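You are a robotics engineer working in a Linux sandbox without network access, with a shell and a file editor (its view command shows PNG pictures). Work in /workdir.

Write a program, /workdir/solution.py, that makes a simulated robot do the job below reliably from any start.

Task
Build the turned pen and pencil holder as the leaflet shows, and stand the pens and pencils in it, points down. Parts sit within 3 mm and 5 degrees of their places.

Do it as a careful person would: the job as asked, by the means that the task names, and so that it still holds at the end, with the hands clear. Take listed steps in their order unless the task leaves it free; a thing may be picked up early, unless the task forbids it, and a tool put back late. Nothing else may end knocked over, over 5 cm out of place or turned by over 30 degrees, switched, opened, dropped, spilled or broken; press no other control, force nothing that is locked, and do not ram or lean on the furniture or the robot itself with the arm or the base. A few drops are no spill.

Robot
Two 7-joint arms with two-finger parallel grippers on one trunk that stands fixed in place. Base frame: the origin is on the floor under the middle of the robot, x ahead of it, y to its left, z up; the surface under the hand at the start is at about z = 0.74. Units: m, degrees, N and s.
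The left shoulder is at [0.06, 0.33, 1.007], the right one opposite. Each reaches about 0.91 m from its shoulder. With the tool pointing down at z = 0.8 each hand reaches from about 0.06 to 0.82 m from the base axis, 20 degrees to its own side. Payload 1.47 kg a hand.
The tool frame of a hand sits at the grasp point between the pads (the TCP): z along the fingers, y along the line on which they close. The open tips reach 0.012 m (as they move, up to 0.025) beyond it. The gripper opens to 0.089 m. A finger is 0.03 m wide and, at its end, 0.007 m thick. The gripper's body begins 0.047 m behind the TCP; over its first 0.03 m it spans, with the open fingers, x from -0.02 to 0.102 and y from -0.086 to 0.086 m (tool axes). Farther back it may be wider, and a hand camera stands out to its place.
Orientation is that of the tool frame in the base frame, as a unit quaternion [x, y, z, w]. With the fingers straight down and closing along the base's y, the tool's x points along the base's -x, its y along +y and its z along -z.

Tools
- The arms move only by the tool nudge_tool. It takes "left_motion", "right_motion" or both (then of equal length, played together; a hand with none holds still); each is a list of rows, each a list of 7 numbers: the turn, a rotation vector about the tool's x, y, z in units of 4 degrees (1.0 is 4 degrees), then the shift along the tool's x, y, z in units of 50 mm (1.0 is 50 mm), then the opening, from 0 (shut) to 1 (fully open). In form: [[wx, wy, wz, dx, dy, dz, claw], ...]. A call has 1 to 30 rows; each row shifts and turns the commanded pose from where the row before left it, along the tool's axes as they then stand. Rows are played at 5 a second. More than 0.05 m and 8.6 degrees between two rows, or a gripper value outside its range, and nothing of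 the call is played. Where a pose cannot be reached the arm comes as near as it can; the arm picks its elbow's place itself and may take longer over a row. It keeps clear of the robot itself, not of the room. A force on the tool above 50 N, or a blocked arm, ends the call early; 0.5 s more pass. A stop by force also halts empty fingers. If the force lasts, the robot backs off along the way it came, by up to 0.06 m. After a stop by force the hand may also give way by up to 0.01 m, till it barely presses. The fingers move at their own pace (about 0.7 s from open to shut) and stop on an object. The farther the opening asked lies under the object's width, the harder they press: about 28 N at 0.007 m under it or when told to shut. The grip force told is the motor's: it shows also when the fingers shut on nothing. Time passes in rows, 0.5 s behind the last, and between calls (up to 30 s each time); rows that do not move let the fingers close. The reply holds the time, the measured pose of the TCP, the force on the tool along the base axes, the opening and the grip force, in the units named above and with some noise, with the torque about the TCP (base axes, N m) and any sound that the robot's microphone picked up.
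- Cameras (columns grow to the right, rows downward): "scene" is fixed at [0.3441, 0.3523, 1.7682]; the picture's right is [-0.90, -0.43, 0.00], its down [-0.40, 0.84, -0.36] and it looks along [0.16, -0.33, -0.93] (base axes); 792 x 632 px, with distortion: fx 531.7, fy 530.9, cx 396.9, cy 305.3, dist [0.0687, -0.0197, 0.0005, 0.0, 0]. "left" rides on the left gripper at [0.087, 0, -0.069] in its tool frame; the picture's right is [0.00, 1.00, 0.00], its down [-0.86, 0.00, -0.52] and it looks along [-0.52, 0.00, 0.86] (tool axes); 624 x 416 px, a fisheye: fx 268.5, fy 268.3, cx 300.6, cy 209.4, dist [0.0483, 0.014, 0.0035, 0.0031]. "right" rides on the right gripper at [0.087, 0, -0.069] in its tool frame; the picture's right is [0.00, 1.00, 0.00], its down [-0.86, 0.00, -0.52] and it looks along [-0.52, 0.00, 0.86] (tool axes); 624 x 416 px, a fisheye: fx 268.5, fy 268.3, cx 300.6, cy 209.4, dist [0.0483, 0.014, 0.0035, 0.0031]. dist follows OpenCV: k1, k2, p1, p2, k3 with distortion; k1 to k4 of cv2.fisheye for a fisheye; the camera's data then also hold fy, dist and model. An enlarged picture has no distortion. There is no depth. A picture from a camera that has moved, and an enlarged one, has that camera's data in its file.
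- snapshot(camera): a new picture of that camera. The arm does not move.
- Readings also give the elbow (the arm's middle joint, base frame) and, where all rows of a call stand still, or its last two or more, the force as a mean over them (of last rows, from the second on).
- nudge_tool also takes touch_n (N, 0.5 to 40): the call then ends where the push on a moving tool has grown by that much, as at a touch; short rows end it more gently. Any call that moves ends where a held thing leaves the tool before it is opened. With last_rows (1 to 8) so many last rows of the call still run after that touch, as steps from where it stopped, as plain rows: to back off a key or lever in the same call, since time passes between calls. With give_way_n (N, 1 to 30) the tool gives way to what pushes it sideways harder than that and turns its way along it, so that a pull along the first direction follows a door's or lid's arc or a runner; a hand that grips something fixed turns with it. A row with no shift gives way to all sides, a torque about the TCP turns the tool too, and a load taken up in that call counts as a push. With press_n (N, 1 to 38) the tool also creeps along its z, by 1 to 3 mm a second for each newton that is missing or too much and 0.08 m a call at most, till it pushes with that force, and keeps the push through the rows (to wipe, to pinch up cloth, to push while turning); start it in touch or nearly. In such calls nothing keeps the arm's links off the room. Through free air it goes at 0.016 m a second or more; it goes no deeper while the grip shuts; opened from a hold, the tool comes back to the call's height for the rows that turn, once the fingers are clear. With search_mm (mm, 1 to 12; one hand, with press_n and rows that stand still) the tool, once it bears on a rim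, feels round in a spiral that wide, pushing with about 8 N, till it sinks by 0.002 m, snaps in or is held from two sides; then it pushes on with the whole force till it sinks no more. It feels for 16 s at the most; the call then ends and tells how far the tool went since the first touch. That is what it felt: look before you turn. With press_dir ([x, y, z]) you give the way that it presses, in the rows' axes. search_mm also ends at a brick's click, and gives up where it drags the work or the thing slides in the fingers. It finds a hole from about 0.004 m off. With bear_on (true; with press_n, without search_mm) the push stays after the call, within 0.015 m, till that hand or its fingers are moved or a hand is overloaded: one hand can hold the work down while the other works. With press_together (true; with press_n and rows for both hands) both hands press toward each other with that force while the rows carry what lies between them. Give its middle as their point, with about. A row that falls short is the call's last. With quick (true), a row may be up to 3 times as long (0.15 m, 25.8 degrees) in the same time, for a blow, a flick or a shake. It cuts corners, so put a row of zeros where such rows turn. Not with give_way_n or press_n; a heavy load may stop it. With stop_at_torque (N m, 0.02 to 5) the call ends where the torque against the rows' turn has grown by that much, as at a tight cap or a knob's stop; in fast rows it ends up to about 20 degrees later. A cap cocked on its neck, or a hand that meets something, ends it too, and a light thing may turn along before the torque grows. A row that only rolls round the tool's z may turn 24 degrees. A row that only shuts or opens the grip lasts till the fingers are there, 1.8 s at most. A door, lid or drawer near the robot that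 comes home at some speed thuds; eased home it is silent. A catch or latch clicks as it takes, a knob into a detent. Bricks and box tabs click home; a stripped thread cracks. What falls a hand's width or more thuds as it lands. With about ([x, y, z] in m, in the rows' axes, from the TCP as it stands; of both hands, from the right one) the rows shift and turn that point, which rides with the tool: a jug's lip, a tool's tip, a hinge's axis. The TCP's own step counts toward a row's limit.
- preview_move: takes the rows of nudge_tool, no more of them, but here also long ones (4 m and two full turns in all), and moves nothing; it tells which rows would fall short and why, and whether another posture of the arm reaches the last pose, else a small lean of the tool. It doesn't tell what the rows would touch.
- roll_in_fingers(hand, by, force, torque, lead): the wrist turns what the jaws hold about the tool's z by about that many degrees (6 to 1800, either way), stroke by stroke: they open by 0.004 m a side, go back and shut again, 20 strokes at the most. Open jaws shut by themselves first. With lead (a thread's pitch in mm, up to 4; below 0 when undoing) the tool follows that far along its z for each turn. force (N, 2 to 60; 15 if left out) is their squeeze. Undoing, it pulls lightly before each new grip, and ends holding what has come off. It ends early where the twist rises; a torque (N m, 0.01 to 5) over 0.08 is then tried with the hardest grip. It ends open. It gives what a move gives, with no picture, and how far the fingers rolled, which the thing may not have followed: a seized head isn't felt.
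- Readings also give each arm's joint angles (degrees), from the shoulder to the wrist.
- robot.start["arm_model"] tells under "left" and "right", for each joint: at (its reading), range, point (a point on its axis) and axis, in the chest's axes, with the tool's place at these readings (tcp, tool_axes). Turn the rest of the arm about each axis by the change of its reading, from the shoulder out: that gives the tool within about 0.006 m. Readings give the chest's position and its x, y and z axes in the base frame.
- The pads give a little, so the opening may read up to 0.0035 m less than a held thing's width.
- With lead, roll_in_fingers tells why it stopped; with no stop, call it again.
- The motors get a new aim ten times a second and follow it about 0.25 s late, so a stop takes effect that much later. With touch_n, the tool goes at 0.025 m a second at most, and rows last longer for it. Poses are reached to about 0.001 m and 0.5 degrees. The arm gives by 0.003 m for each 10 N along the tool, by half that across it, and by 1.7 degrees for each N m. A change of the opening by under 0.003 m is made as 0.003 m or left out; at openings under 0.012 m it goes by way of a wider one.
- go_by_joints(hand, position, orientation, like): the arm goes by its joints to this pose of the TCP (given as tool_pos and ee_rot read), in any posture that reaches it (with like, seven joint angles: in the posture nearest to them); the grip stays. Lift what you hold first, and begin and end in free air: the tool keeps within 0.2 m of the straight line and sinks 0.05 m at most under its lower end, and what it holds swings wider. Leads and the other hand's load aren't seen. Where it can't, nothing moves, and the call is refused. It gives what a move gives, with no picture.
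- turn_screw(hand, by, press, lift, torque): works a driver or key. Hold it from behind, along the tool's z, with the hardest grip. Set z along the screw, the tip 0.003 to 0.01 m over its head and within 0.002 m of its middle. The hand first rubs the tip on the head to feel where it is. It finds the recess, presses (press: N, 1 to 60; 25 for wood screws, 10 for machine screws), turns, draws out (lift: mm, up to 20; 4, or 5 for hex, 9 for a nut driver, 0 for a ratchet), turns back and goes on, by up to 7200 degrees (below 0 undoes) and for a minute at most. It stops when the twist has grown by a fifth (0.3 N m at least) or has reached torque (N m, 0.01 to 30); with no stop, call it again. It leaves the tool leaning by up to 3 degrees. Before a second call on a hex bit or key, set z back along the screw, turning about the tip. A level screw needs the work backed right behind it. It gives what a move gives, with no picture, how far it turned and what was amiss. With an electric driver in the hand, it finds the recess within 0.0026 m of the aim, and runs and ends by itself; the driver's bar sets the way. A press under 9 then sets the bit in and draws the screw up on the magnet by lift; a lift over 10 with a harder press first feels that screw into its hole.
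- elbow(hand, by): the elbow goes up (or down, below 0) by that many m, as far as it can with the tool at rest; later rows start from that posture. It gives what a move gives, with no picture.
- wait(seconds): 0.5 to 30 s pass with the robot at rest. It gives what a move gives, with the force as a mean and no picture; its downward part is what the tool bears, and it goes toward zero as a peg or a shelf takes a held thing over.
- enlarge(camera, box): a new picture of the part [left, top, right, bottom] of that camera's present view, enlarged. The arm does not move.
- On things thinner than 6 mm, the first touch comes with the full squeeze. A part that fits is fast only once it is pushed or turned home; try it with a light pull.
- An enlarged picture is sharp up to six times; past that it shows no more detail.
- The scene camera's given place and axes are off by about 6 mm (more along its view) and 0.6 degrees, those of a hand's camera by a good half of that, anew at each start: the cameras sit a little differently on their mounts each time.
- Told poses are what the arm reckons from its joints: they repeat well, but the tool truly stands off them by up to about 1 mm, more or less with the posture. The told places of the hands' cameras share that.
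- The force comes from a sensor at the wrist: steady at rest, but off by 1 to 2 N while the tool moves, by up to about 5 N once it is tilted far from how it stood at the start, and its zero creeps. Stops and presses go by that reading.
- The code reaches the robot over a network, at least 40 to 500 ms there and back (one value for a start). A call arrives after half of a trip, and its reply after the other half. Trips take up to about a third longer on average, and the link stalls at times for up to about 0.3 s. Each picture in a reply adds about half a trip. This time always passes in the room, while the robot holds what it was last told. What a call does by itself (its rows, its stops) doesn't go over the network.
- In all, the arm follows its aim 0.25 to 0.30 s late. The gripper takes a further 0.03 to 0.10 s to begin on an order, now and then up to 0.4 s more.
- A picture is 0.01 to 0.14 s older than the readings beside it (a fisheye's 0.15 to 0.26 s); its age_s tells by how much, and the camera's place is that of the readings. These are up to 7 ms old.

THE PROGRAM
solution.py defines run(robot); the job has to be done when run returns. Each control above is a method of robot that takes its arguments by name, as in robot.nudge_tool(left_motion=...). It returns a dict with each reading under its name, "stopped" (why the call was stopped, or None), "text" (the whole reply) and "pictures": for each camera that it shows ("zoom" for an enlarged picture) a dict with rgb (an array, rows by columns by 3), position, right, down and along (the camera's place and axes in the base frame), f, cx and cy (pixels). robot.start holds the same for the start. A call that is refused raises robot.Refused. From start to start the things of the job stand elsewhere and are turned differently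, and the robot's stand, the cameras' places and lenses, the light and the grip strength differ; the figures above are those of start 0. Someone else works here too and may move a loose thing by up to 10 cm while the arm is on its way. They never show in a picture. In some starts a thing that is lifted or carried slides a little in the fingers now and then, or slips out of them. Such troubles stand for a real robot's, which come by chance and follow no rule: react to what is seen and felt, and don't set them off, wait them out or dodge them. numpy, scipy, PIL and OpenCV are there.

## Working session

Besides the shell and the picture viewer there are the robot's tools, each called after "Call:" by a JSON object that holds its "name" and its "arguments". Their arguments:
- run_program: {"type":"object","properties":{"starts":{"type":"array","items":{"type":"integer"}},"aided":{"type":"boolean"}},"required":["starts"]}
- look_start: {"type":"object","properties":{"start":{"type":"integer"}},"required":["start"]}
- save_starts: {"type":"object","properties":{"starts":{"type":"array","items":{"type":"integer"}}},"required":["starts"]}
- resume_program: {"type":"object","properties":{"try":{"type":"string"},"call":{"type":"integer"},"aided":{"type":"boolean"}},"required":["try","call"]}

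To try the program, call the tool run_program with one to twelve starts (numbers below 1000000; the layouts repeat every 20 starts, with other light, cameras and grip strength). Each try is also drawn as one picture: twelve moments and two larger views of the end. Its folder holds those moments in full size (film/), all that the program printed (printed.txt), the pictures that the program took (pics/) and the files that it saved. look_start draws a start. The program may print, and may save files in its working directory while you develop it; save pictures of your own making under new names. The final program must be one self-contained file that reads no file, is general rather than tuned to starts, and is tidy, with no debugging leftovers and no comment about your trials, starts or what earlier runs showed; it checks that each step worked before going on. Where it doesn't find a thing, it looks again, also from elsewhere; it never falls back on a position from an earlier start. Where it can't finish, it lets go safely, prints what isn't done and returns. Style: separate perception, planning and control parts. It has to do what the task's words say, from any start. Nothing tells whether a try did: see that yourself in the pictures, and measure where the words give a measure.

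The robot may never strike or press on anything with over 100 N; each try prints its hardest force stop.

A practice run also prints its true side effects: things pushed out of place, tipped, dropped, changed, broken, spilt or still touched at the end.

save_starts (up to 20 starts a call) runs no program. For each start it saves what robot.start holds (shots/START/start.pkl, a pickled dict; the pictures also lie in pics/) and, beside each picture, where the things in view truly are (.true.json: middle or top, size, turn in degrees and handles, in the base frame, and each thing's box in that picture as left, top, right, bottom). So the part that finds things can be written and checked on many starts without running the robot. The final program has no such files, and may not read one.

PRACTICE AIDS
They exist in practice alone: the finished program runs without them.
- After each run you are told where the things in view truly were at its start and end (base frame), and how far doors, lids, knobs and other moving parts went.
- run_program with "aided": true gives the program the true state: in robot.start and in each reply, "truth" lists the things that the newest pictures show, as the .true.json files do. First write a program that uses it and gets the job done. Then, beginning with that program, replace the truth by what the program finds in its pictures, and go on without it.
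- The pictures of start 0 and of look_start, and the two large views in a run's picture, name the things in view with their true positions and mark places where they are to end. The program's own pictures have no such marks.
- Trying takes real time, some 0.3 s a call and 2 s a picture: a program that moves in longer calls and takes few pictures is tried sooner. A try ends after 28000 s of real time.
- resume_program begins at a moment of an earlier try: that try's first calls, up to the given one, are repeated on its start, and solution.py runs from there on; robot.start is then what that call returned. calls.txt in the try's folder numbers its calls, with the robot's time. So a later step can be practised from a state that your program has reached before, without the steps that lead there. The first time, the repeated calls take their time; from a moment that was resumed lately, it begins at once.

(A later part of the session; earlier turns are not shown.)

```bash
cd /workdir; cat src/30_planning.py
```

```text
# ======================================================================================================================
# Planning
# ======================================================================================================================

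HOVER = 0.05   # from this far over a station the hand looks before it goes down
SEAT, MOVE, HAND_OVER = "seat", "move", "hand over"


@dataclass(eq=False)
class Thing:
    kind: Kind
    pose: Pose
    placed: bool = False

    @property
    def middle(self):
        return self.pose(self.kind.shape.middle * MM)

    @property
    def stands(self):
        return self.pose.lean < 40


class World:
    """What is known of the things on the table."""

    def __init__(self):
        self.things, self.last_seen = [], {}
        self.current = False   # no longer, once something may have moved unseen

    def lose(self, thing, place):
        self.things.remove(thing)
        self.last_seen[thing.kind] = place

    def all(self, kind, placed=None):
        return [t for t in self.things if t.kind is kind and placed in (None, t.placed)]

    def one(self, kind, placed=None):
        return next(iter(self.all(kind, placed)), None)

    @contextmanager
    def supposing(self, things):
        """Lets plans be made as if these things were there."""
        real, self.things = self.things, things
        try:
            yield
        finally:
            self.things = real

    def missing(self):
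        return [kind for kind in (BASE, *dict.fromkeys(STEPS)) if len(self.all(kind)) < max(STEPS.count(kind), 1)]

    def undone(self):
        return [kind for step, kind in enumerate(STEPS) if STEPS[:step].count(kind) >= len(self.all(kind, placed=True))]

    def occupied(self, place):
        return any(level_distance(t.middle, place) < 0.05 for t in self.things if not t.kind.slender)

    def has_room(self, kind, pose):
        points = pose(kind.shape.body * MM)
        return all(shape.contains(place.inverse()(points) / MM).mean() < 0.35 for shape, place in self.solids())

    def solids(self, *without):
        return [(t.kind.shape, t.pose) for t in self.things if t not in without]

    def spheres(self, *without):
        found = [np.c_[pose(shape.spheres()[:, :3] * MM), shape.spheres()[:, 3] * MM] for shape, pose in self.solids(*without)]
        return np.concatenate([np.zeros((0, 4)), *found])

    def support(self, kind):
        """The thing that a part of this kind is set into, if it is in place."""
        below = TOP if kind.slender else BASE if kind in (FOOT, DISH) else STACK[STACK.index(kind) - 1]
        return self.one(below, placed=True)

    def seats(self, kind):
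        """The free places where a part of this kind belongs, by the present pose of its support."""
        support, base = self.support(kind), self.one(BASE)
        if support is None:
            return []
        if kind.slender:
            mouths = [support.pose(np.array([*centre, TOP.shape.FACE]) * MM) for centre, _ in TOP.shape.holes[kind is PENCIL::2]]
            return [upright(mouth - Z * HOLDER_DEPTH * MM) for mouth in mouths
                    if all(level_distance(mouth, t.middle) > 0.015 for t in self.all(kind, placed=True))]
        along = {FOOT: BASE.shape.BIG[0], DISH: BASE.shape.SMALL[0]}.get(kind, 0)
        place = support.pose(np.array([along, 0, support.kind.shape.height]) * MM) - Z * kind.shoulder * MM
        if kind in STACK[1:]:   # the joint's play is used to keep the stack over its foot
            drift = (place - base.pose(X * BASE.shape.BIG[0] * MM)) * (1, 1, 0)
            place -= unit(drift) * min(np.linalg.norm(drift) / 2, 0.5 * MM)
        return [upright(place, base.pose.yaw)]

    def nearest_seat(self, kind, pose):
        """The seat next to this pose, turned like it as far as the part's symmetry allows."""
        seat = min(self.seats(kind), key=lambda seat: level_distance(seat.p, pose.p))
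        return upright(seat.p, pose.yaw - (wrap(pose.yaw - seat.yaw, kind.period) if kind.period else 0))

    def is_seated(self, thing):
        kind, pose = thing.kind, thing.pose
        if not self.seats(kind):
            return False
        seat = self.nearest_seat(kind, pose)
        if kind.slender:
            at_mouth = pose(Z * HOLDER_DEPTH * MM)
            return level_distance(at_mouth, seat.p) < 8 * MM and abs(pose.p[2] - seat.p[2]) < 8 * MM and pose.lean < 8
        return np.linalg.norm(pose.p - seat.p) < 2.5 * MM and pose.angle_to(seat) < (3.5 if kind.period else 2.5)

    def move_assembly(self, member, pose):
        """Takes a new pose for one member of the holder; the others go along."""
        swing = wrap(pose.yaw - member.pose.yaw) if member.kind is BASE else 0
        change = upright(pose.p, swing) @ Pose(-member.pose.p)
        for thing in self.things:
            if thing.placed:
                thing.pose = change @ thing.pose
        member.pose = pose

    def free_spots(self, thing):
        """Places on the table with room for the thing and the hand, the handiest first."""
        spots = np.pad(lattice((0.40, -0.20), (0.66, 0.36), 0.025), ((0, 0), (0, 1)), constant_values=TABLE)
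        room = np.linalg.norm(spots[:, None, :2] - self.spheres(thing)[:, :2], axis=2).min(1) - thing.kind.shape.extent * MM
        order = np.argsort(np.linalg.norm(spots[:, :2] - (0.5, 0), axis=1) - 4 * np.minimum(room, 0.08))
        chosen = []
        for spot in spots[order][room[order] > 0.015]:
            if all(level_distance(spot, other) > 0.09 for other in chosen):
                chosen.append(spot)
        return chosen[:4]


class Arm:
    """An arm's kinematics, for many poses at once. Joint angles are in radians."""
    EASY_POSTURE = np.radians((0, 0, 0, 120, 0, 40, 0))
    LINK_RADIUS = 0.045

    def __init__(self, start, hand):
        model, chest = start["arm_model"][hand], Pose(start["chest position"], np.array(start["chest axes"]).T)
        self.zero, self.limits = np.radians(model["at"]), np.radians(model["range"])
        self.points, self.axes = chest(model["point"]), unit(np.array(model["axis"]) @ chest.R.T)
        self.tool = chest @ Pose(model["tcp"], Rotation.from_matrix(np.array(model["tool_axes"]).T).as_matrix())
        self.shoulder = self.points[1]

    def forward(self, angles):
        """The tools' places and orientations, and the joints' places and axes."""
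        rotation, shift, points, axes = np.tile(np.eye(3), (len(angles), 1, 1)), np.zeros((len(angles), 3)), [], []
        for point, axis, angle in zip(self.points, self.axes, (angles - self.zero).T):
            points.append(rotation @ point + shift)
            axes.append(rotation @ axis)
            rotation = rotation @ Rotation.from_rotvec(angle[:, None] * axis).as_matrix()
            shift = points[-1] - rotation @ point
        return rotation @ self.tool.p + shift, rotation @ self.tool.R, np.stack(points, 1), np.stack(axes, 1)

    def tools(self, angles):
        return [Pose(place, rotation) for place, rotation in zip(*self.forward(angles)[:2])]

    def links(self, angles):
        """Points along the wrist and the forearm, which bends out to one side of the wrist."""
        place, rotation, joints, axes = self.forward(angles)
        wrist, aside = joints[:, 4], 0.075 * axes[:, 5]
        back = axes[:, 4] * np.sign(((joints[:, 3] - wrist) * axes[:, 4]).sum(1, keepdims=True))
        corners = [place - 0.25 * rotation[:, :, 2], wrist, wrist + aside, wrist + aside + 0.05 * back, wrist + 0.17 * back,
                   wrist + 0.33 * back]
        return np.concatenate([np.linspace(a, b, 4, endpoint=False, axis=1) for a, b in zip(corners, corners[1:])], 1)

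    def easy_postures(self, places, turns):
        """Postures that face these places, with the last joint rolled to suit the orientations."""
        angles = np.tile(self.EASY_POSTURE, (len(places), 1))
        angles[:, 0] = np.arctan2(*(places - self.shoulder).T[1::-1])
        _, rotation, _, axes = self.forward(angles)
        rest = rotation.transpose(0, 2, 1) @ turns
        roll = np.arctan2(rest[:, 1, 0] - rest[:, 0, 1], rest[:, 0, 0] + rest[:, 1, 1])
        angles[:, 6] = roll * np.sign((axes[:, 6] * rotation[:, :, 2]).sum(1))
        return angles

    def solve(self, tools, near=None):
        """Joint angles for these tool poses near the given or the easy postures, and whether each pose is met."""
        places, turns = np.array([t.p for t in tools]), np.array([t.R for t in tools])
        angles = near = self.easy_postures(places, turns) if near is None else near
        for step in range(40):
            place, rotation, points, axes = self.forward(angles)
            error = np.hstack([places - place, 0.25 * Rotation.from_matrix(turns @ rotation.transpose(0, 2, 1)).as_rotvec()])
            rates = np.concatenate([np.cross(axes, place[:, None] - points), 0.25 * axes], 2)
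            inverse = rates @ np.linalg.inv(rates.transpose(0, 2, 1) @ rates + 2e-4 * np.eye(6))
            relax = (near - angles) * [0, 0, 0.3, 0, 0.1, 0, 0] * (step < 28)
            change = relax + np.einsum("nij,nj->ni", inverse, error - np.einsum("nij,ni->nj", rates, relax))
            angles = np.clip(angles + change / np.maximum(1, np.abs(change).max(1, keepdims=True) / 0.3), *self.limits.T)
        return angles, np.linalg.norm(error, axis=1) < MM

    def strain(self, tools):
        """For each tool pose a cost that grows toward the arm's limits and singular postures, and the links' points."""
        angles, met = self.solve(tools)
        margin = np.degrees(np.minimum(angles - self.limits[:, 0], self.limits[:, 1] - angles).min(1))
        elbow, wrist = np.degrees(angles[:, 3]), np.degrees(np.abs(angles[:, 5]))
        cost = (np.maximum(0, 25 - margin) / 10) ** 2 + (np.maximum(0, np.abs(elbow - 88) - 47) / 12) ** 2 + np.maximum(0, 15 - wrist) / 5
        return np.where(met & (margin > 4), cost, np.inf), self.links(angles)


# ---- Grips -----------------------------------------------------------------------------------------------------------

@dataclass
class Grip:
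    """A way to hold a part: its pose in the tool frame, its width between the pads (mm) and how awkward that is."""
    pose: Pose
    width: float
    cost: float = 0.0

    @property
    def opening(self):
        """Of the fingers on their way down to the part."""
        return min(self.width + (12 if self.width < 12 else 18), Gripper.FULL_OPENING)

    @property
    def release(self):
        """The opening at which the fingers let go of it."""
        return min(self.width + (6 if self.width < 12 else 10), Gripper.FULL_OPENING)


def leaning_tool(azimuth, tilt):
    """The orientation of a tool that points down and leans its tip toward the azimuth, its camera on that side."""
    return turn(Z, azimuth) @ turn(Y, -tilt) @ np.diag([1.0, -1.0, -1.0])


def pinch(part, width, height, tilt, cost):
    """The grip on a part at this pose in which the tilted pads pinch the z axis from this height (mm) up."""
    orientation, side, slope = leaning_tool(0, tilt), np.copysign(1, tilt), np.radians(abs(tilt))
    short_of_axis = min(Gripper.HALF_PAD * np.cos(slope), 3 / max(np.tan(slope), 0.01))
    corner = orientation @ [-side * Gripper.HALF_PAD, 0, Gripper.tip_at(width)]
    tool = Pose((np.array([-side * short_of_axis, 0, height]) - corner) * MM, orientation)
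    return Grip(tool.inverse() @ part, width, cost)


def standing_grips(kind, least_tilt=5):
    tilts = range(10, 36, 5) if kind.slender else range(-20 if kind is DISH else least_tilt, 60, 5)
    yaws = np.arange(0, kind.period, 12) if kind.period else (0,)
    return [pinch(upright((0, 0, 0), yaw), kind.width, kind.grip_height, tilt, ((tilt - 20) / 15) ** 2) for tilt in tilts for yaw in yaws]


def lying_grips(kind, places, tilts):
    """Grips on a lying pen at these distances (mm) from its point, the camera toward either end."""
    return [pinch(upright((0, 0, 0), yaw) @ Pose(np.array([place, 0, kind.shape.radius]) * MM, turn(Y, -90)), kind.width, 2, tilt,
                  (tilt / 20) ** 2 + ((place - places[0]) / 25) ** 2 + yaw / 90) for place in places for tilt in tilts for yaw in (0, 180)]


def moving_grips(thing):
    """Grips with which a thing can be brought to one of its resting poses."""
    kind, shape = thing.kind, thing.kind.shape
    if kind.slender:
        return lying_grips(kind, (kind.girth,), (35, 45, 55)) if thing.stands else lying_grips(kind, (75, 25, 50, 105, 130), (-20, 0, 20, 40))
    if thing.stands:
        return standing_grips(kind, least_tilt=-25)
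    if thing.pose.lean < 130:
        part, height = Pose(X * kind.girth * MM, turn(Y, -90)), -7
    else:
        part, height = Pose(Z * shape.height * MM, turn(Y, 180)), max(shape.height - kind.girth - 9, 2)
    grips = [pinch(part, 2 * shape.radius, height, tilt, 0) for tilt in range(30, 61, 5)]
    return grips + standing_grips(kind) * (thing.pose.lean < 75)


def attitudes(kind, pose):
    """The poses in which a part looks as it does at this one."""
    return [pose @ upright((0, 0, 0), yaw) for yaw in np.arange(0, 360, kind.period or 10)]


def resting_poses(thing, spot):
    """Poses at this spot from which the thing is easier to take. One that is upside down is left to fall upright."""
    shape, lean = thing.kind.shape, thing.pose.lean
    lean = 90 if thing.kind.slender else 0 if lean < 130 else 75
    azimuths = range(-30, 31, 10) if thing.kind.slender else range(0, 360, 10)
    poses = [tipped(shape, spot, azimuth, lean) for azimuth in azimuths]
    return [pose.shifted(Z * (TABLE + shape.depth(pose) - pose.p[2])) for pose in poses]


# ---- Stations and routes ---------------------------------------------------------------------------------------------

def clearance(tool, gripper, spheres, load=None):
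    """The gap (mm) between the hand, with its load given as (shape, pose in the tool frame), and the obstacles."""
    near = spheres[np.linalg.norm(spheres[:, :3] - tool(-0.06 * Z), axis=1) < 0.27]
    points, radii = tool.inverse()(near[:, :3]) / MM, near[:, 3] / MM
    gaps = gripper.distance(points)
    if load is not None:
        shape, grip = load
        local = grip.inverse()(points * MM) / MM - shape.height / 2 * Z
        outside = np.stack([np.hypot(local[:, 0], local[:, 1]) - shape.radius, np.abs(local[:, 2]) - shape.height / 2], 1)
        gaps = np.minimum(gaps, np.linalg.norm(np.maximum(outside, 0), axis=1) + np.minimum(outside.max(1), 0))
    heights = (tool(gripper.corners * MM)[..., 2].min(1) - TABLE) / MM
    return min((gaps - radii).min(initial=np.inf), heights[2:].min(), np.inf if heights[:2].min() > 0 else 0)


def link_clearance(links, spheres):
    """The gap (mm) between the arm's links and the obstacles, or whatever else may lie on the table."""
    tall = spheres[spheres[:, 2] > links[:, 2].min() - 0.09]
    gaps = np.linalg.norm(links[:, None] - tall[:, :3], axis=2) - tall[:, 3]
    return (gaps.min(initial=links[:, 2].min() - TABLE - 0.045) - Arm.LINK_RADIUS) / MM


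@dataclass
class Station:
    """A tool pose at which a part is taken or set down, reached from above."""
    tool: Pose
    cost: float


@dataclass
class Plan:
    cost: float
    thing: Thing
    hand: str
    grip: Grip
    station: Station
    purpose: str   # SEAT, MOVE or HAND_OVER
    targets: list = ()


class Planner:
    CARRY_GAP = 15.0
    LOWEST_CARRY = 0.055   # clears any loose part on the table, also one that has been moved meanwhile
    MEETING_POINT, DRAW_BACK = (0.48, 0.0), 0.1   # of the hands, when one passes a pen to the other
    DETOUR_COST = 7.0

    def __init__(self, start, world):
        self.arms, self.world = {hand: Arm(start, hand) for hand in HANDS}, world
        self.failed = []   # plans that went wrong

    def dislike(self, hand, tool):
        """The cost of trying again what has gone wrong before."""
        return sum(6 * np.exp(-(np.linalg.norm(tool.p - plan.station.tool.p) / 0.03) ** 2 - (tool.angle_to(plan.station.tool) / 20) ** 2)
                   for plan in self.failed if plan.hand == hand)

    def stations(self, hand, thing, grips, poses, rise, opening, beside=()):
        """For each grip, the best station with the thing at one of these poses; None if there is none.

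        The arm must also reach the pose rise higher. Contact with the things listed in beside is expected."""
        arm, options, best = self.arms[hand], [], [None] * len(grips)
        lowest = min(pose.p[2] for pose in poses)
        for (index, grip), pose in itertools.product(enumerate(grips), poses):
            tool = pose @ grip.pose.inverse()
            swing = np.radians(heading(np.cross(Z, tool.R[:, 1])) - heading(pose.p - arm.shoulder))
            if tool.lean > 80 and abs(tool.R[2, 1]) < 0.5:
                options.append((index, tool, 3.5 * (1 - np.cos(swing)) + (tool.R[2, 1] / 0.15) ** 2 + (pose.p[2] - lowest) / 0.008))
        if not options:
            return best
        low, links = arm.strain([tool for _, tool, _ in options])
        high, _ = arm.strain([tool.shifted(Z * rise) for _, tool, _ in options])
        spheres, gripper = self.world.spheres(thing, *beside), Gripper(opening)
        for k in np.argsort(np.maximum(low, high) + [option[2] for option in options]):
            index, tool, cost = options[k]
            cost += max(low[k], high[k])
            if not np.isfinite(cost) or (best[index] and best[index].cost <= cost):
                continue
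            gap = min(clearance(tool.shifted(Z * up), gripper, spheres) for up in (0, 0.02, 0.05))
            link_gap = link_clearance(links[k], spheres)
            cost += (max(0, 9 - gap) / 3.5) ** 2 + (max(0, 30 - link_gap) / 12) ** 2
            if gap > 1.5 and link_gap > 10 and (best[index] is None or cost < best[index].cost):
                best[index] = Station(tool, cost)
        return best

    def rise(self, thing, pose):
        """How far a thing at this pose must be lifted to be clear of all that stands round it."""
        shape, spheres = thing.kind.shape, self.world.spheres(thing)
        reach = shape.radius if pose.lean < 40 else shape.extent
        close = np.linalg.norm(spheres[:, :2] - pose(shape.middle * MM)[:2], axis=1) < (reach + 25) * MM
        return (spheres[close, 2] + spheres[close, 3]).max(initial=TABLE) + self.CARRY_GAP * MM - pose.p[2] + shape.depth(pose)

    def settings(self, hand, thing, grips, targets):
        """For each grip, the best station for setting the thing down at one of the targets."""
        beside = [self.world.support(thing.kind)] if thing.kind in STACK[1:] else []
        rise = max(self.rise(thing, targets[0]) + 0.01, HOVER)
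        return self.stations(hand, thing, grips, targets, rise, grips[0].release, beside)

    def seat_targets(self, kind):
        """The poses at which a part may be let go on its seat. Pens may be left to slide the last bit."""
        lifts = (2, 11, 20, 29) if kind.slender else (0,)
        return [pose.shifted(Z * lift * MM) for lift in lifts for seat in self.world.seats(kind) for pose in attitudes(kind, seat)]

    def takings(self, hand, thing, grips):
        """The grips with which this hand can take the thing, as (cost, grip, station)."""
        kind, shoulder = thing.kind, self.arms[hand].shoulder
        if level_distance(thing.middle, shoulder) > 0.97:
            return []
        on_holder = kind in STACK[1:] and thing.pose.p[2] > TABLE + 0.03 and self.world.support(kind)
        rise = max(self.rise(thing, thing.pose), self.LOWEST_CARRY + 0.015)
        stations = self.stations(hand, thing, grips, attitudes(kind, thing.pose), rise, grips[0].opening, [on_holder])
        across = max(0, -np.sign(shoulder[1]) * thing.middle[1] - 0.1) / 0.1
        return [(grip.cost + station.cost + across ** 2 + self.dislike(hand, station.tool), grip, station)
                for grip, station in zip(grips, stations) if station]

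    def transfer(self, thing, grips, targets, purpose, hands=HANDS):
        """The best plan for taking the thing to one of the targets, or None."""
        plans = []
        for hand in hands:
            takings = self.takings(hand, thing, grips)
            settings = self.settings(hand, thing, [grip for _, grip, _ in takings], targets) if takings else []
            plans += [Plan(cost + setting.cost, thing, hand, grip, station, purpose, targets)
                      for (cost, grip, station), setting in zip(takings, settings) if setting]
        return min(plans, key=lambda plan: plan.cost, default=None)

    def direct(self, thing, hands=HANDS):
        """A plan for taking a standing thing to its seat, or None."""
        return self.transfer(thing, standing_grips(thing.kind), self.seat_targets(thing.kind), SEAT, hands) if thing.stands else None

    def detour(self, thing):
        """A plan for moving the thing to a handy place on the table, or None."""
        plans = (self.transfer(thing, moving_grips(thing), resting_poses(thing, spot), MOVE) for spot in self.world.free_spots(thing))
        return next(filter(None, plans), None)

    def offering(self, hand, thing, grip):
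        """The tool pose at which this hand holds a pen upright from its own side, clear of all other things; or None."""
        arm, spheres, gripper = self.arms[hand], self.world.spheres(thing), Gripper(grip.release)
        swing = -95 * np.sign(arm.shoulder[1]) - heading(grip.pose.R[2])
        for height in np.arange(0.12, 0.36, 0.04):
            tool = upright((*self.MEETING_POINT, TABLE + height), swing) @ grip.pose.inverse()
            tools = [tool @ Pose(-Z * back) for back in np.linspace(0, self.DRAW_BACK, 3)]
            strain, links = arm.strain(tools)
            gaps = [clearance(tool, gripper, spheres, (thing.kind.shape, grip.pose)) for tool in tools]
            if strain.max() < 5 and min(*gaps, *(link_clearance(points, spheres) for points in links)) > 30:
                return tool
        return None

    def take_over(self, thing, giver, tool):
        """A plan for the other hand to take a pen from the giver's, which is at this pose, to its seat; or None."""
        with self.world.supposing(self.world.things + [Thing(HAND, tool)]):
            return self.direct(thing, [other_hand(giver)])

    def hand_over(self, thing):
        """A plan for picking up a fallen pen and holding it upright for the other hand, or None."""
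        grips = lying_grips(thing.kind, (50, 30, 75), (-20, 0, 20, 40))
        plans = [Plan(cost, thing, hand, grip, station, HAND_OVER) for hand in HANDS for cost, grip, station in self.takings(hand, thing, grips)]
        for plan in sorted(plans, key=lambda plan: plan.cost):
            tool = self.offering(plan.hand, thing, plan.grip)
            if tool:
                held = Thing(thing.kind, tool @ plan.grip.pose)
                with self.world.supposing([held if t is thing else t for t in self.world.things]):
                    if self.take_over(held, plan.hand, tool):
                        return plan
        return None

    def plan(self, thing):
        """The next move that brings the thing toward its seat, or None."""
        if thing.kind.slender and not thing.stands:
            return self.hand_over(thing) or self.detour(thing)
        direct = self.direct(thing)
        if direct and (direct.cost < self.DETOUR_COST or thing.kind.slender):
            return direct
        detour = self.detour(thing)
        if not (direct and detour):
            return direct or detour
        moved = Thing(thing.kind, detour.targets[0])
        with self.world.supposing([moved if t is thing else t for t in self.world.things]):
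            onward = self.direct(moved)
        return detour if onward and detour.cost + onward.cost + 3 < direct.cost else direct

    def make_way(self, thing):
        """A plan for laying aside one of the standing pens that keep the arm from the thing; None if that doesn't help."""
        pens = [t for t in self.world.things if t.kind.slender and t.stands and not t.placed and t is not thing]
        pens.sort(key=lambda pen: level_distance(pen.middle, thing.middle))
        for count in range(1, len(pens) + 1):
            with self.world.supposing([t for t in self.world.things if t not in pens[:count]]):
                helps = self.plan(thing)
            if helps:
                return next(filter(None, map(self.detour, pens[:count])), None)
        return None

    def clear_heights(self, poses, links, opening, thing, grip):
        """Heights for the tool along these poses that rise only once, and only as far as the things on the way demand."""
        spheres, gripper = self.world.spheres(thing), Gripper(opening)
        load, gap = ((thing.kind.shape, grip.pose), self.CARRY_GAP) if thing else (None, 2 * self.CARRY_GAP)
        heights = []
        for pose, points, z in zip(poses, links, np.linspace(poses[0].p[2], poses[-1].p[2], len(poses))):
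            points, pose = points - pose.p, Pose([*pose.p[:2], z], pose.R)
            lowest = pose(gripper.corners * MM)[..., 2].min()
            if thing:
                lowest = min(lowest, (pose @ grip.pose).p[2] - thing.kind.shape.depth(pose @ grip.pose))
            pose = pose.shifted(Z * max(TABLE + self.LOWEST_CARRY - lowest, 0))
            while (clearance(pose, gripper, spheres, load) < gap or link_clearance(points + pose.p, spheres) < 25) and pose.p[2] < 1.3:
                pose = pose.shifted(Z * 0.006)
            heights.append(pose.p[2])
        heights = np.minimum(np.maximum.accumulate(heights), np.maximum.accumulate(heights[::-1])[::-1])
        return [heights[max(k - 1, 0):k + 2].max() for k in range(len(poses))]

    def route(self, hand, posture, goal, opening, thing=None, grip=None):
        """Legs, as (tool pose, posture), that lead from the present posture to the goal over the things on the way."""
        arm = self.arms[hand]
        final = arm.solve([goal])[0][0]
        sweep = np.linspace(posture, final, int(np.abs(final - posture).max() / np.radians(2)) + 2)
        poses = arm.tools(sweep)
        heights = self.clear_heights(poses, arm.links(sweep), opening, thing, grip)
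        raised = [Pose([*pose.p[:2], z], pose.R) for pose, z in zip(poses, heights)]
        up, down = ([a.toward(b, share) for share in np.linspace(0, 1, 8)] for a, b in [(poses[0], raised[0]), (raised[-1], goal)])
        postures = arm.solve(up + raised + down, np.concatenate([[posture] * 8, sweep, [final] * 8]))[0]
        ends, longest = [0], np.radians(12 if thing else 25)
        for k in range(2, len(postures)):
            between, chord = postures[ends[-1]:k] - postures[ends[-1]], postures[k] - postures[ends[-1]]
            bend = np.linalg.norm(between - np.outer(between @ unit(chord), unit(chord)), axis=1).max()
            if bend > np.radians(0.6 if thing else 1.5) or np.abs(chord).max() > longest:
                ends.append(k - 1)
        tools = arm.tools(postures)
        return [(tools[k], postures[k]) for k in ends[1:]] + [(goal, postures[-1])]
```

```bash
cd /workdir; sed -n 1,290p src/40_control.py
```

```text
# ======================================================================================================================
# Control
# ======================================================================================================================

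class Setback(Exception):
    """A step went otherwise than planned; it can be begun anew after a fresh look."""


class Rig:
    """The robot's arms and hand cameras."""

    def __init__(self, robot):
        self.robot, self.state = robot, robot.start
        pictures = robot.start["pictures"]
        self.mounts = {hand: self.tool(hand).inverse() @ camera_pose(pictures[hand]) for hand in HANDS}
        self.lenses = {hand: Lens(pictures[hand]) for hand in HANDS}
        self.aims = {hand: self.tool(hand) for hand in HANDS}
        self.asked_opening = {hand: self.opening(hand) for hand in HANDS}

    def call(self, control, **arguments):
        try:
            reply = getattr(self.robot, control)(**arguments)
        except self.robot.Refused as refusal:
            raise Setback(f"{control} was refused: {refusal}") from None
        self.state = {**self.state, **reply}
        return reply

    def tool(self, hand):
        return Pose(self.state[f"{hand}_tool_pos"], Rotation.from_quat(self.state[f"{hand}_ee_rot"]).as_matrix())

    def eye(self, hand):
        return self.tool(hand) @ self.mounts[hand]

    def posture(self, hand):
        return np.radians(self.state[f"{hand}_joint angles"])

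    def opening(self, hand):
        return self.state[f"{hand}_grip_width"] / MM

    def holds(self, hand):
        return self.opening(hand) > self.asked_opening[hand] + 2.5

    def force(self, hand):
        return np.array(self.state[f"{hand}_contact_force"], float)

    def row(self, hand, start=None, end=None):
        step = Pose() if start is None else start.inverse() @ end
        twist = Rotation.from_matrix(step.R).as_rotvec(degrees=True)
        claw = np.clip(self.asked_opening[hand] / Gripper.FULL_OPENING, 0, 1)
        return [float(value) for value in (*twist / 4, *step.p / 0.05, claw)]

    def arrived(self, hand, goal, reply):
        tool = self.tool(hand)
        there = not reply["stopped"] and np.linalg.norm(tool.p - goal.p) < 10 * MM and tool.angle_to(goal) < 3
        self.aims[hand] = goal if there else tool
        return there

    def follow(self, hand, poses, stride=10.0, in_touch=False, **options):
        """Leads the tool straight through the poses, at most stride mm in a row. False if it was stopped or fell short."""
        path = [self.aims[hand]]
        for pose in poses:
            last = path[-1]
            count = int(np.ceil(max(np.linalg.norm(pose.p - last.p) / (stride * MM), last.angle_to(pose) / 4) - 0.01))
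            path += [last.toward(pose, share) for share in np.linspace(0, 1, count + 1)[1:]]
        for first in range(0, len(path) - 1, 28):
            part = path[first:first + 29]
            rows = [self.row(hand, a, b) for a, b in zip(part, part[1:])] + [self.row(hand)] * 2
            if not self.arrived(hand, part[-1], self.call("nudge_tool", **{f"{hand}_motion": rows}, **options)):
                return False
        if not (in_touch or options):
            self.aims[hand] = self.aims[hand].toward(self.tool(hand), 0.4)
        return True

    def shift(self, hand, way, stride=10.0, **options):
        return self.follow(hand, [self.aims[hand].shifted(way)], stride, **options)

    def swing(self, hand, legs):
        """Goes by the joints through these (tool pose, posture) pairs. False if it was stopped."""
        for goal, posture in legs:
            reply = self.call("go_by_joints", hand=hand, position=goal.p.tolist(), like=np.degrees(posture).tolist(),
                              orientation=Rotation.from_matrix(goal.R).as_quat().tolist())
            if not self.arrived(hand, goal, reply):
                return False
        self.call("wait", seconds=0.5)
        return True

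    def set_opening(self, hand, opening):
        self.asked_opening[hand] = opening
        self.call("nudge_tool", **{f"{hand}_motion": [self.row(hand)] * 3})

    def view(self, hand, picture, blockers):
        return View(picture, self.eye(hand), [(Gripper(self.opening(hand)), self.tool(hand)), *blockers])

    def wide_view(self, hand):
        return self.view(hand, self.call("snapshot", camera=hand)["pictures"][hand], ())

    def close_picture(self, hand, points):
        """An enlarged picture that holds these points, as far as the camera sees them."""
        lens = self.lenses[hand]
        pixels = np.clip(lens.project(self.eye(hand).inverse()(points)), 0, lens.size)
        middle, half = (pixels.min(0) + pixels.max(0)) / 2, max(np.ptp(pixels, axis=0).max() / 2, 45)
        middle = np.clip(middle, 20, lens.size - 20)
        box = np.r_[np.maximum(middle - half, 0), np.minimum(middle + half, lens.size)]
        return self.call("enlarge", camera=hand, box=[int(v) for v in box])["pictures"]["zoom"]

    def close_view(self, hand, shape, pose, margin, blockers=()):
        """An enlarged view of a solid with a margin (mm) round it."""
        points = [pose(circle(shape.radius + margin, z, count=12)[0] * MM) for z in (-margin / 2, shape.height + margin / 2)]
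        return self.view(hand, self.close_picture(hand, np.concatenate(points)), blockers)


class Scout:
    """Finds the things with the hand cameras, from wherever the hands are, and keeps the world up to date."""
    SEEN, SURE = 0.35, 0.48   # qualities of a fit

    def __init__(self, rig, world):
        self.rig, self.world = rig, world

    def calibrate(self, hand):
        """Finds out from its own fingers how the camera sits on the hand."""
        rig, shots = self.rig, []
        for opening in (22, 54, Gripper.FULL_OPENING):
            rig.set_opening(hand, opening)
            outline = Gripper(opening).silhouette()[0]
            around = rig.tool(hand)(np.concatenate([outline + 0.01 * side * axis for axis in (X, Y) for side in (1, -1)]))
            shots.append((rig.close_picture(hand, around), rig.opening(hand)))
        fit = calibrate_mount(rig.mounts[hand], shots)
        if fit.quality > 0.2:
            rig.mounts[hand] = fit.pose

    def sight(self, hand, shape, pose):
        """From 0 to 1, how good a sight this hand's camera has of a solid."""
        points = pose(np.concatenate([circle(shape.radius, z, count=12)[0] for z in (shape.height / 2, shape.height)]) * MM)
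        eye, lens = self.rig.eye(hand), self.rig.lenses[hand]
        pixels = lens.project(eye.inverse()(points))
        seen = ((pixels > 0) & (pixels < lens.size * [1, 0.88])).all(1)
        for solid, place in [(Gripper(self.rig.opening(hand)), self.rig.tool(hand)), *self.world.solids()]:
            seen &= ~solid.hides(place, points, eye.p) | (level_distance(place.p, pose.p) < 0.02)
        return seen.mean() * unit(eye.p - pose.p)[2]

    def cameras_for(self, shape, pose):
        """The hands whose cameras see a solid, the best first."""
        sights = {hand: self.sight(hand, shape, pose) for hand in HANDS}
        return [hand for hand in sorted(HANDS, key=sights.get, reverse=True) if sights[hand] >= 0.5 * max(sights.values())]

    def close_view(self, shape, pose, hand=None):
        return self.rig.close_view(hand or self.cameras_for(shape, pose)[0], shape, pose, 20, self.world.solids())

    def find_leaflet(self, table):
        pose = table.search(standing_pattern(LEAFLET), range(-30, 31, 3), near=((0.9, 0), 400))[0][1]
        self.world.things.append(Thing(LEAFLET, locate(table.views, LEAFLET.shape, pose, (8, 15, 0), (0, 0, 2)).pose))

    def find_holder(self, table):
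        """Finds the base again, with all that has been built on it."""
        base = self.world.one(BASE)
        for _, pose in table.search(standing_pattern(BASE), range(0, 180, 10), count=3, near=(base.pose.p, 150)):
            pose = upright(pose.p, base.pose.yaw + wrap(pose.yaw - base.pose.yaw, 180))
            view = self.close_view(BASE.shape, pose)
            view.blockers[1:] = [(t.kind.shape, pose @ base.pose.inverse() @ t.pose) for t in self.world.things if t.placed and t is not base]
            fit = locate([view], BASE.shape, pose, (10, 10, 1.5), (0, 0, 9))
            if fit.quality > self.SEEN:
                return self.world.move_assembly(base, fit.pose)

    def find_racked(self, table):
        """Finds the rack and the pens that stand in it."""
        world, rack = self.world, self.world.one(RACK)
        places = [(score, kind, pose.shifted(Z * RACK.shape.FLOOR * MM)) for kind in (PEN, PENCIL)
                  for score, pose in table.search(standing_pattern(kind), count=6, apart=25)]
        places.sort(key=lambda place: -place[0])
        pose = table.search(standing_pattern(RACK), range(0, 180, 4), near=((rack.pose if rack else places[0][2]).p, 150))[0][1]
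        world.things = [t for t in world.things if t is not rack]
        rack = Thing(RACK, locate(table.views, RACK.shape, pose, (8, 8, 0), (0, 0, 3)).pose)
        world.things.append(rack)
        for score, kind, pose in places:
            in_row = (np.abs(rack.pose.inverse()(pose.p)[:2]) < (0.125, 0.015)).all()
            taken = any(level_distance(pose.p, t.middle) < 0.025 for t in world.things if t.kind.slender)
            if in_row and not taken and score > 0.3 and kind in world.missing():
                views = (self.close_view(kind.shape, pose, hand) for hand in self.cameras_for(kind.shape, pose))
                if score > 0.7 or any(refine([view], kind, pose, 7).quality > self.SURE for view in views):
                    world.things.append(Thing(kind, pose))

    def find_standing(self, table):
        """Finds the missing parts that stand upright on the table."""
        world, close_views, found = self.world, [], []
        for kind in (kind for kind in world.missing() if not kind.slender):
            places = table.search(standing_pattern(kind), range(0, 180, 10) if kind is BASE else (0,), count=5, apart=50)
            places = [(score, pose) for score, pose in places if not world.occupied(pose.p)]
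            for score, pose in places:
                if score < max(0.3, 0.7 * places[0][0]):
                    break
                view = next((v for p, r, v in close_views if level_distance(p, pose.p) < 0.015 and r >= kind.shape.radius), None)
                if view is None:
                    view = self.close_view(kind.shape, pose)
                    close_views.append((pose.p, kind.shape.radius, view))
                fit = recognise([view], kind, pose)
                found.append((fit.quality + 0.3 * score, kind, fit))
        for _, kind, fit in sorted(found, key=lambda entry: -entry[0]):
            if fit.quality > (self.SEEN if kind is BASE else self.SURE) and not world.one(kind) and not world.occupied(fit.pose.p):
                world.things.append(Thing(kind, fit.pose, placed=kind is BASE))

    def admit(self, kind, poses, least_quality):
        """Takes a part into the world if a close look shows it at about one of these poses."""
        world, fits = self.world, []
        for hand in self.cameras_for(kind.shape, poses[0]):
            fit = recognise_fallen([self.close_view(kind.shape, poses[0], hand)], kind, poses)
            fits += [fit] if fit.quality > least_quality and world.has_room(kind, fit.pose) else []
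        if fits:
            pose = max(fits, key=lambda fit: fit.quality).pose
            thing = Thing(kind, pose.shifted(Z * max(TABLE + kind.shape.depth(pose) - pose.p[2], 0)))
            thing.placed = world.is_seated(thing)
            world.things.append(thing)
        return bool(fits)

    def find_fallen(self, table):
        """Finds the missing parts however they lie, also on their seats."""
        world = self.world
        for kind in dict.fromkeys(STEPS):
            rejected = []
            while kind in world.missing() and len(rejected) < 3:
                score, poses = table.search_fallen(kind, world.solids() + rejected, world.last_seen.get(kind, 0.6 * X))
                if score < 0.25:
                    break
                if not self.admit(kind, poses, max(self.SEEN, 0.9 - score)):
                    rejected.append((kind.shape, poses[0]))
            for seat in world.seats(kind):
                if kind in world.missing():
                    self.admit(kind, [seat], self.SURE)

    def take_stock(self, views):
        """Looks for all that is missing from the world."""
        table, world = TableMap(views), self.world
        if not world.one(LEAFLET):
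            self.find_leaflet(table)
        if world.one(BASE):
            self.find_holder(table)
        self.find_racked(table)
        self.find_standing(table)
        self.find_fallen(table)

    def look_at(self, hand, thing, shift):
        """The thing's pose in a new enlarged picture, where it is within shift mm of its known one."""
        view = self.rig.close_view(hand, thing.kind.shape, thing.pose, shift + 4, self.world.solids(thing))
        fit = refine([view], thing.kind, thing.pose, shift)
        if fit.quality < self.SEEN:
            raise Setback(f"the {thing.kind.name} isn't where it was expected")
        return fit.pose

    def look_at_holder(self, hand, member):
        """Corrects the holder's place by a look at one of its members, which is looked for anew if it is amiss."""
        try:
            pose = self.look_at(hand, member, 8)
            if pose.lean > 3:
                raise Setback(f"the {member.kind.name} sits askew")
        except Setback:
            if member.kind is not BASE:
                self.world.lose(member, member.middle)
            raise
        self.world.move_assembly(member, pose)

    def look_at_load(self, hand, thing, grip):
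        """Corrects the grip by what the camera shows between the fingers."""
        kind, tool = thing.kind, self.rig.tool(hand)
        view = self.rig.close_view(hand, kind.shape, tool @ grip.pose, 12)
        view.change_frame(tool)
        pivot, fit = grip.pose.inverse()(Z * 0.01), Fit(grip.pose, 0.0, 0)
        for wider in (1, 3):
            twist = (3, 4 * wider, 4) if kind.period else (0.4, 4 * wider, 0.4)
            again = locate([view], kind.shape, grip.pose, (4 * wider, 1, 4 * wider), twist, pivot)
            fit = again if again.quality > fit.quality + 0.03 else fit
            if fit.quality > 0.55:
                break
        if fit.quality < self.SEEN:
            raise Setback(f"the {kind.name} doesn't sit well in the fingers")
        grip.pose, thing.pose = fit.pose, tool @ fit.pose


@dataclass
class Load:
    """What a hand holds, how, and where it was taken from."""
    thing: Thing
    grip: Grip
    origin: Pose


class Job:
    LOOKOUTS = [((0.42, 0.47, 0), (0.50, 0.20, -10)), ((0.36, 0.25, -20), (0.60, 0.32, 10))]   # x, y and azimuth
    LOOKOUT_HEIGHT, LOOKOUT_TILT = 1.10, 30
    MOST_ATTEMPTS = 10
```

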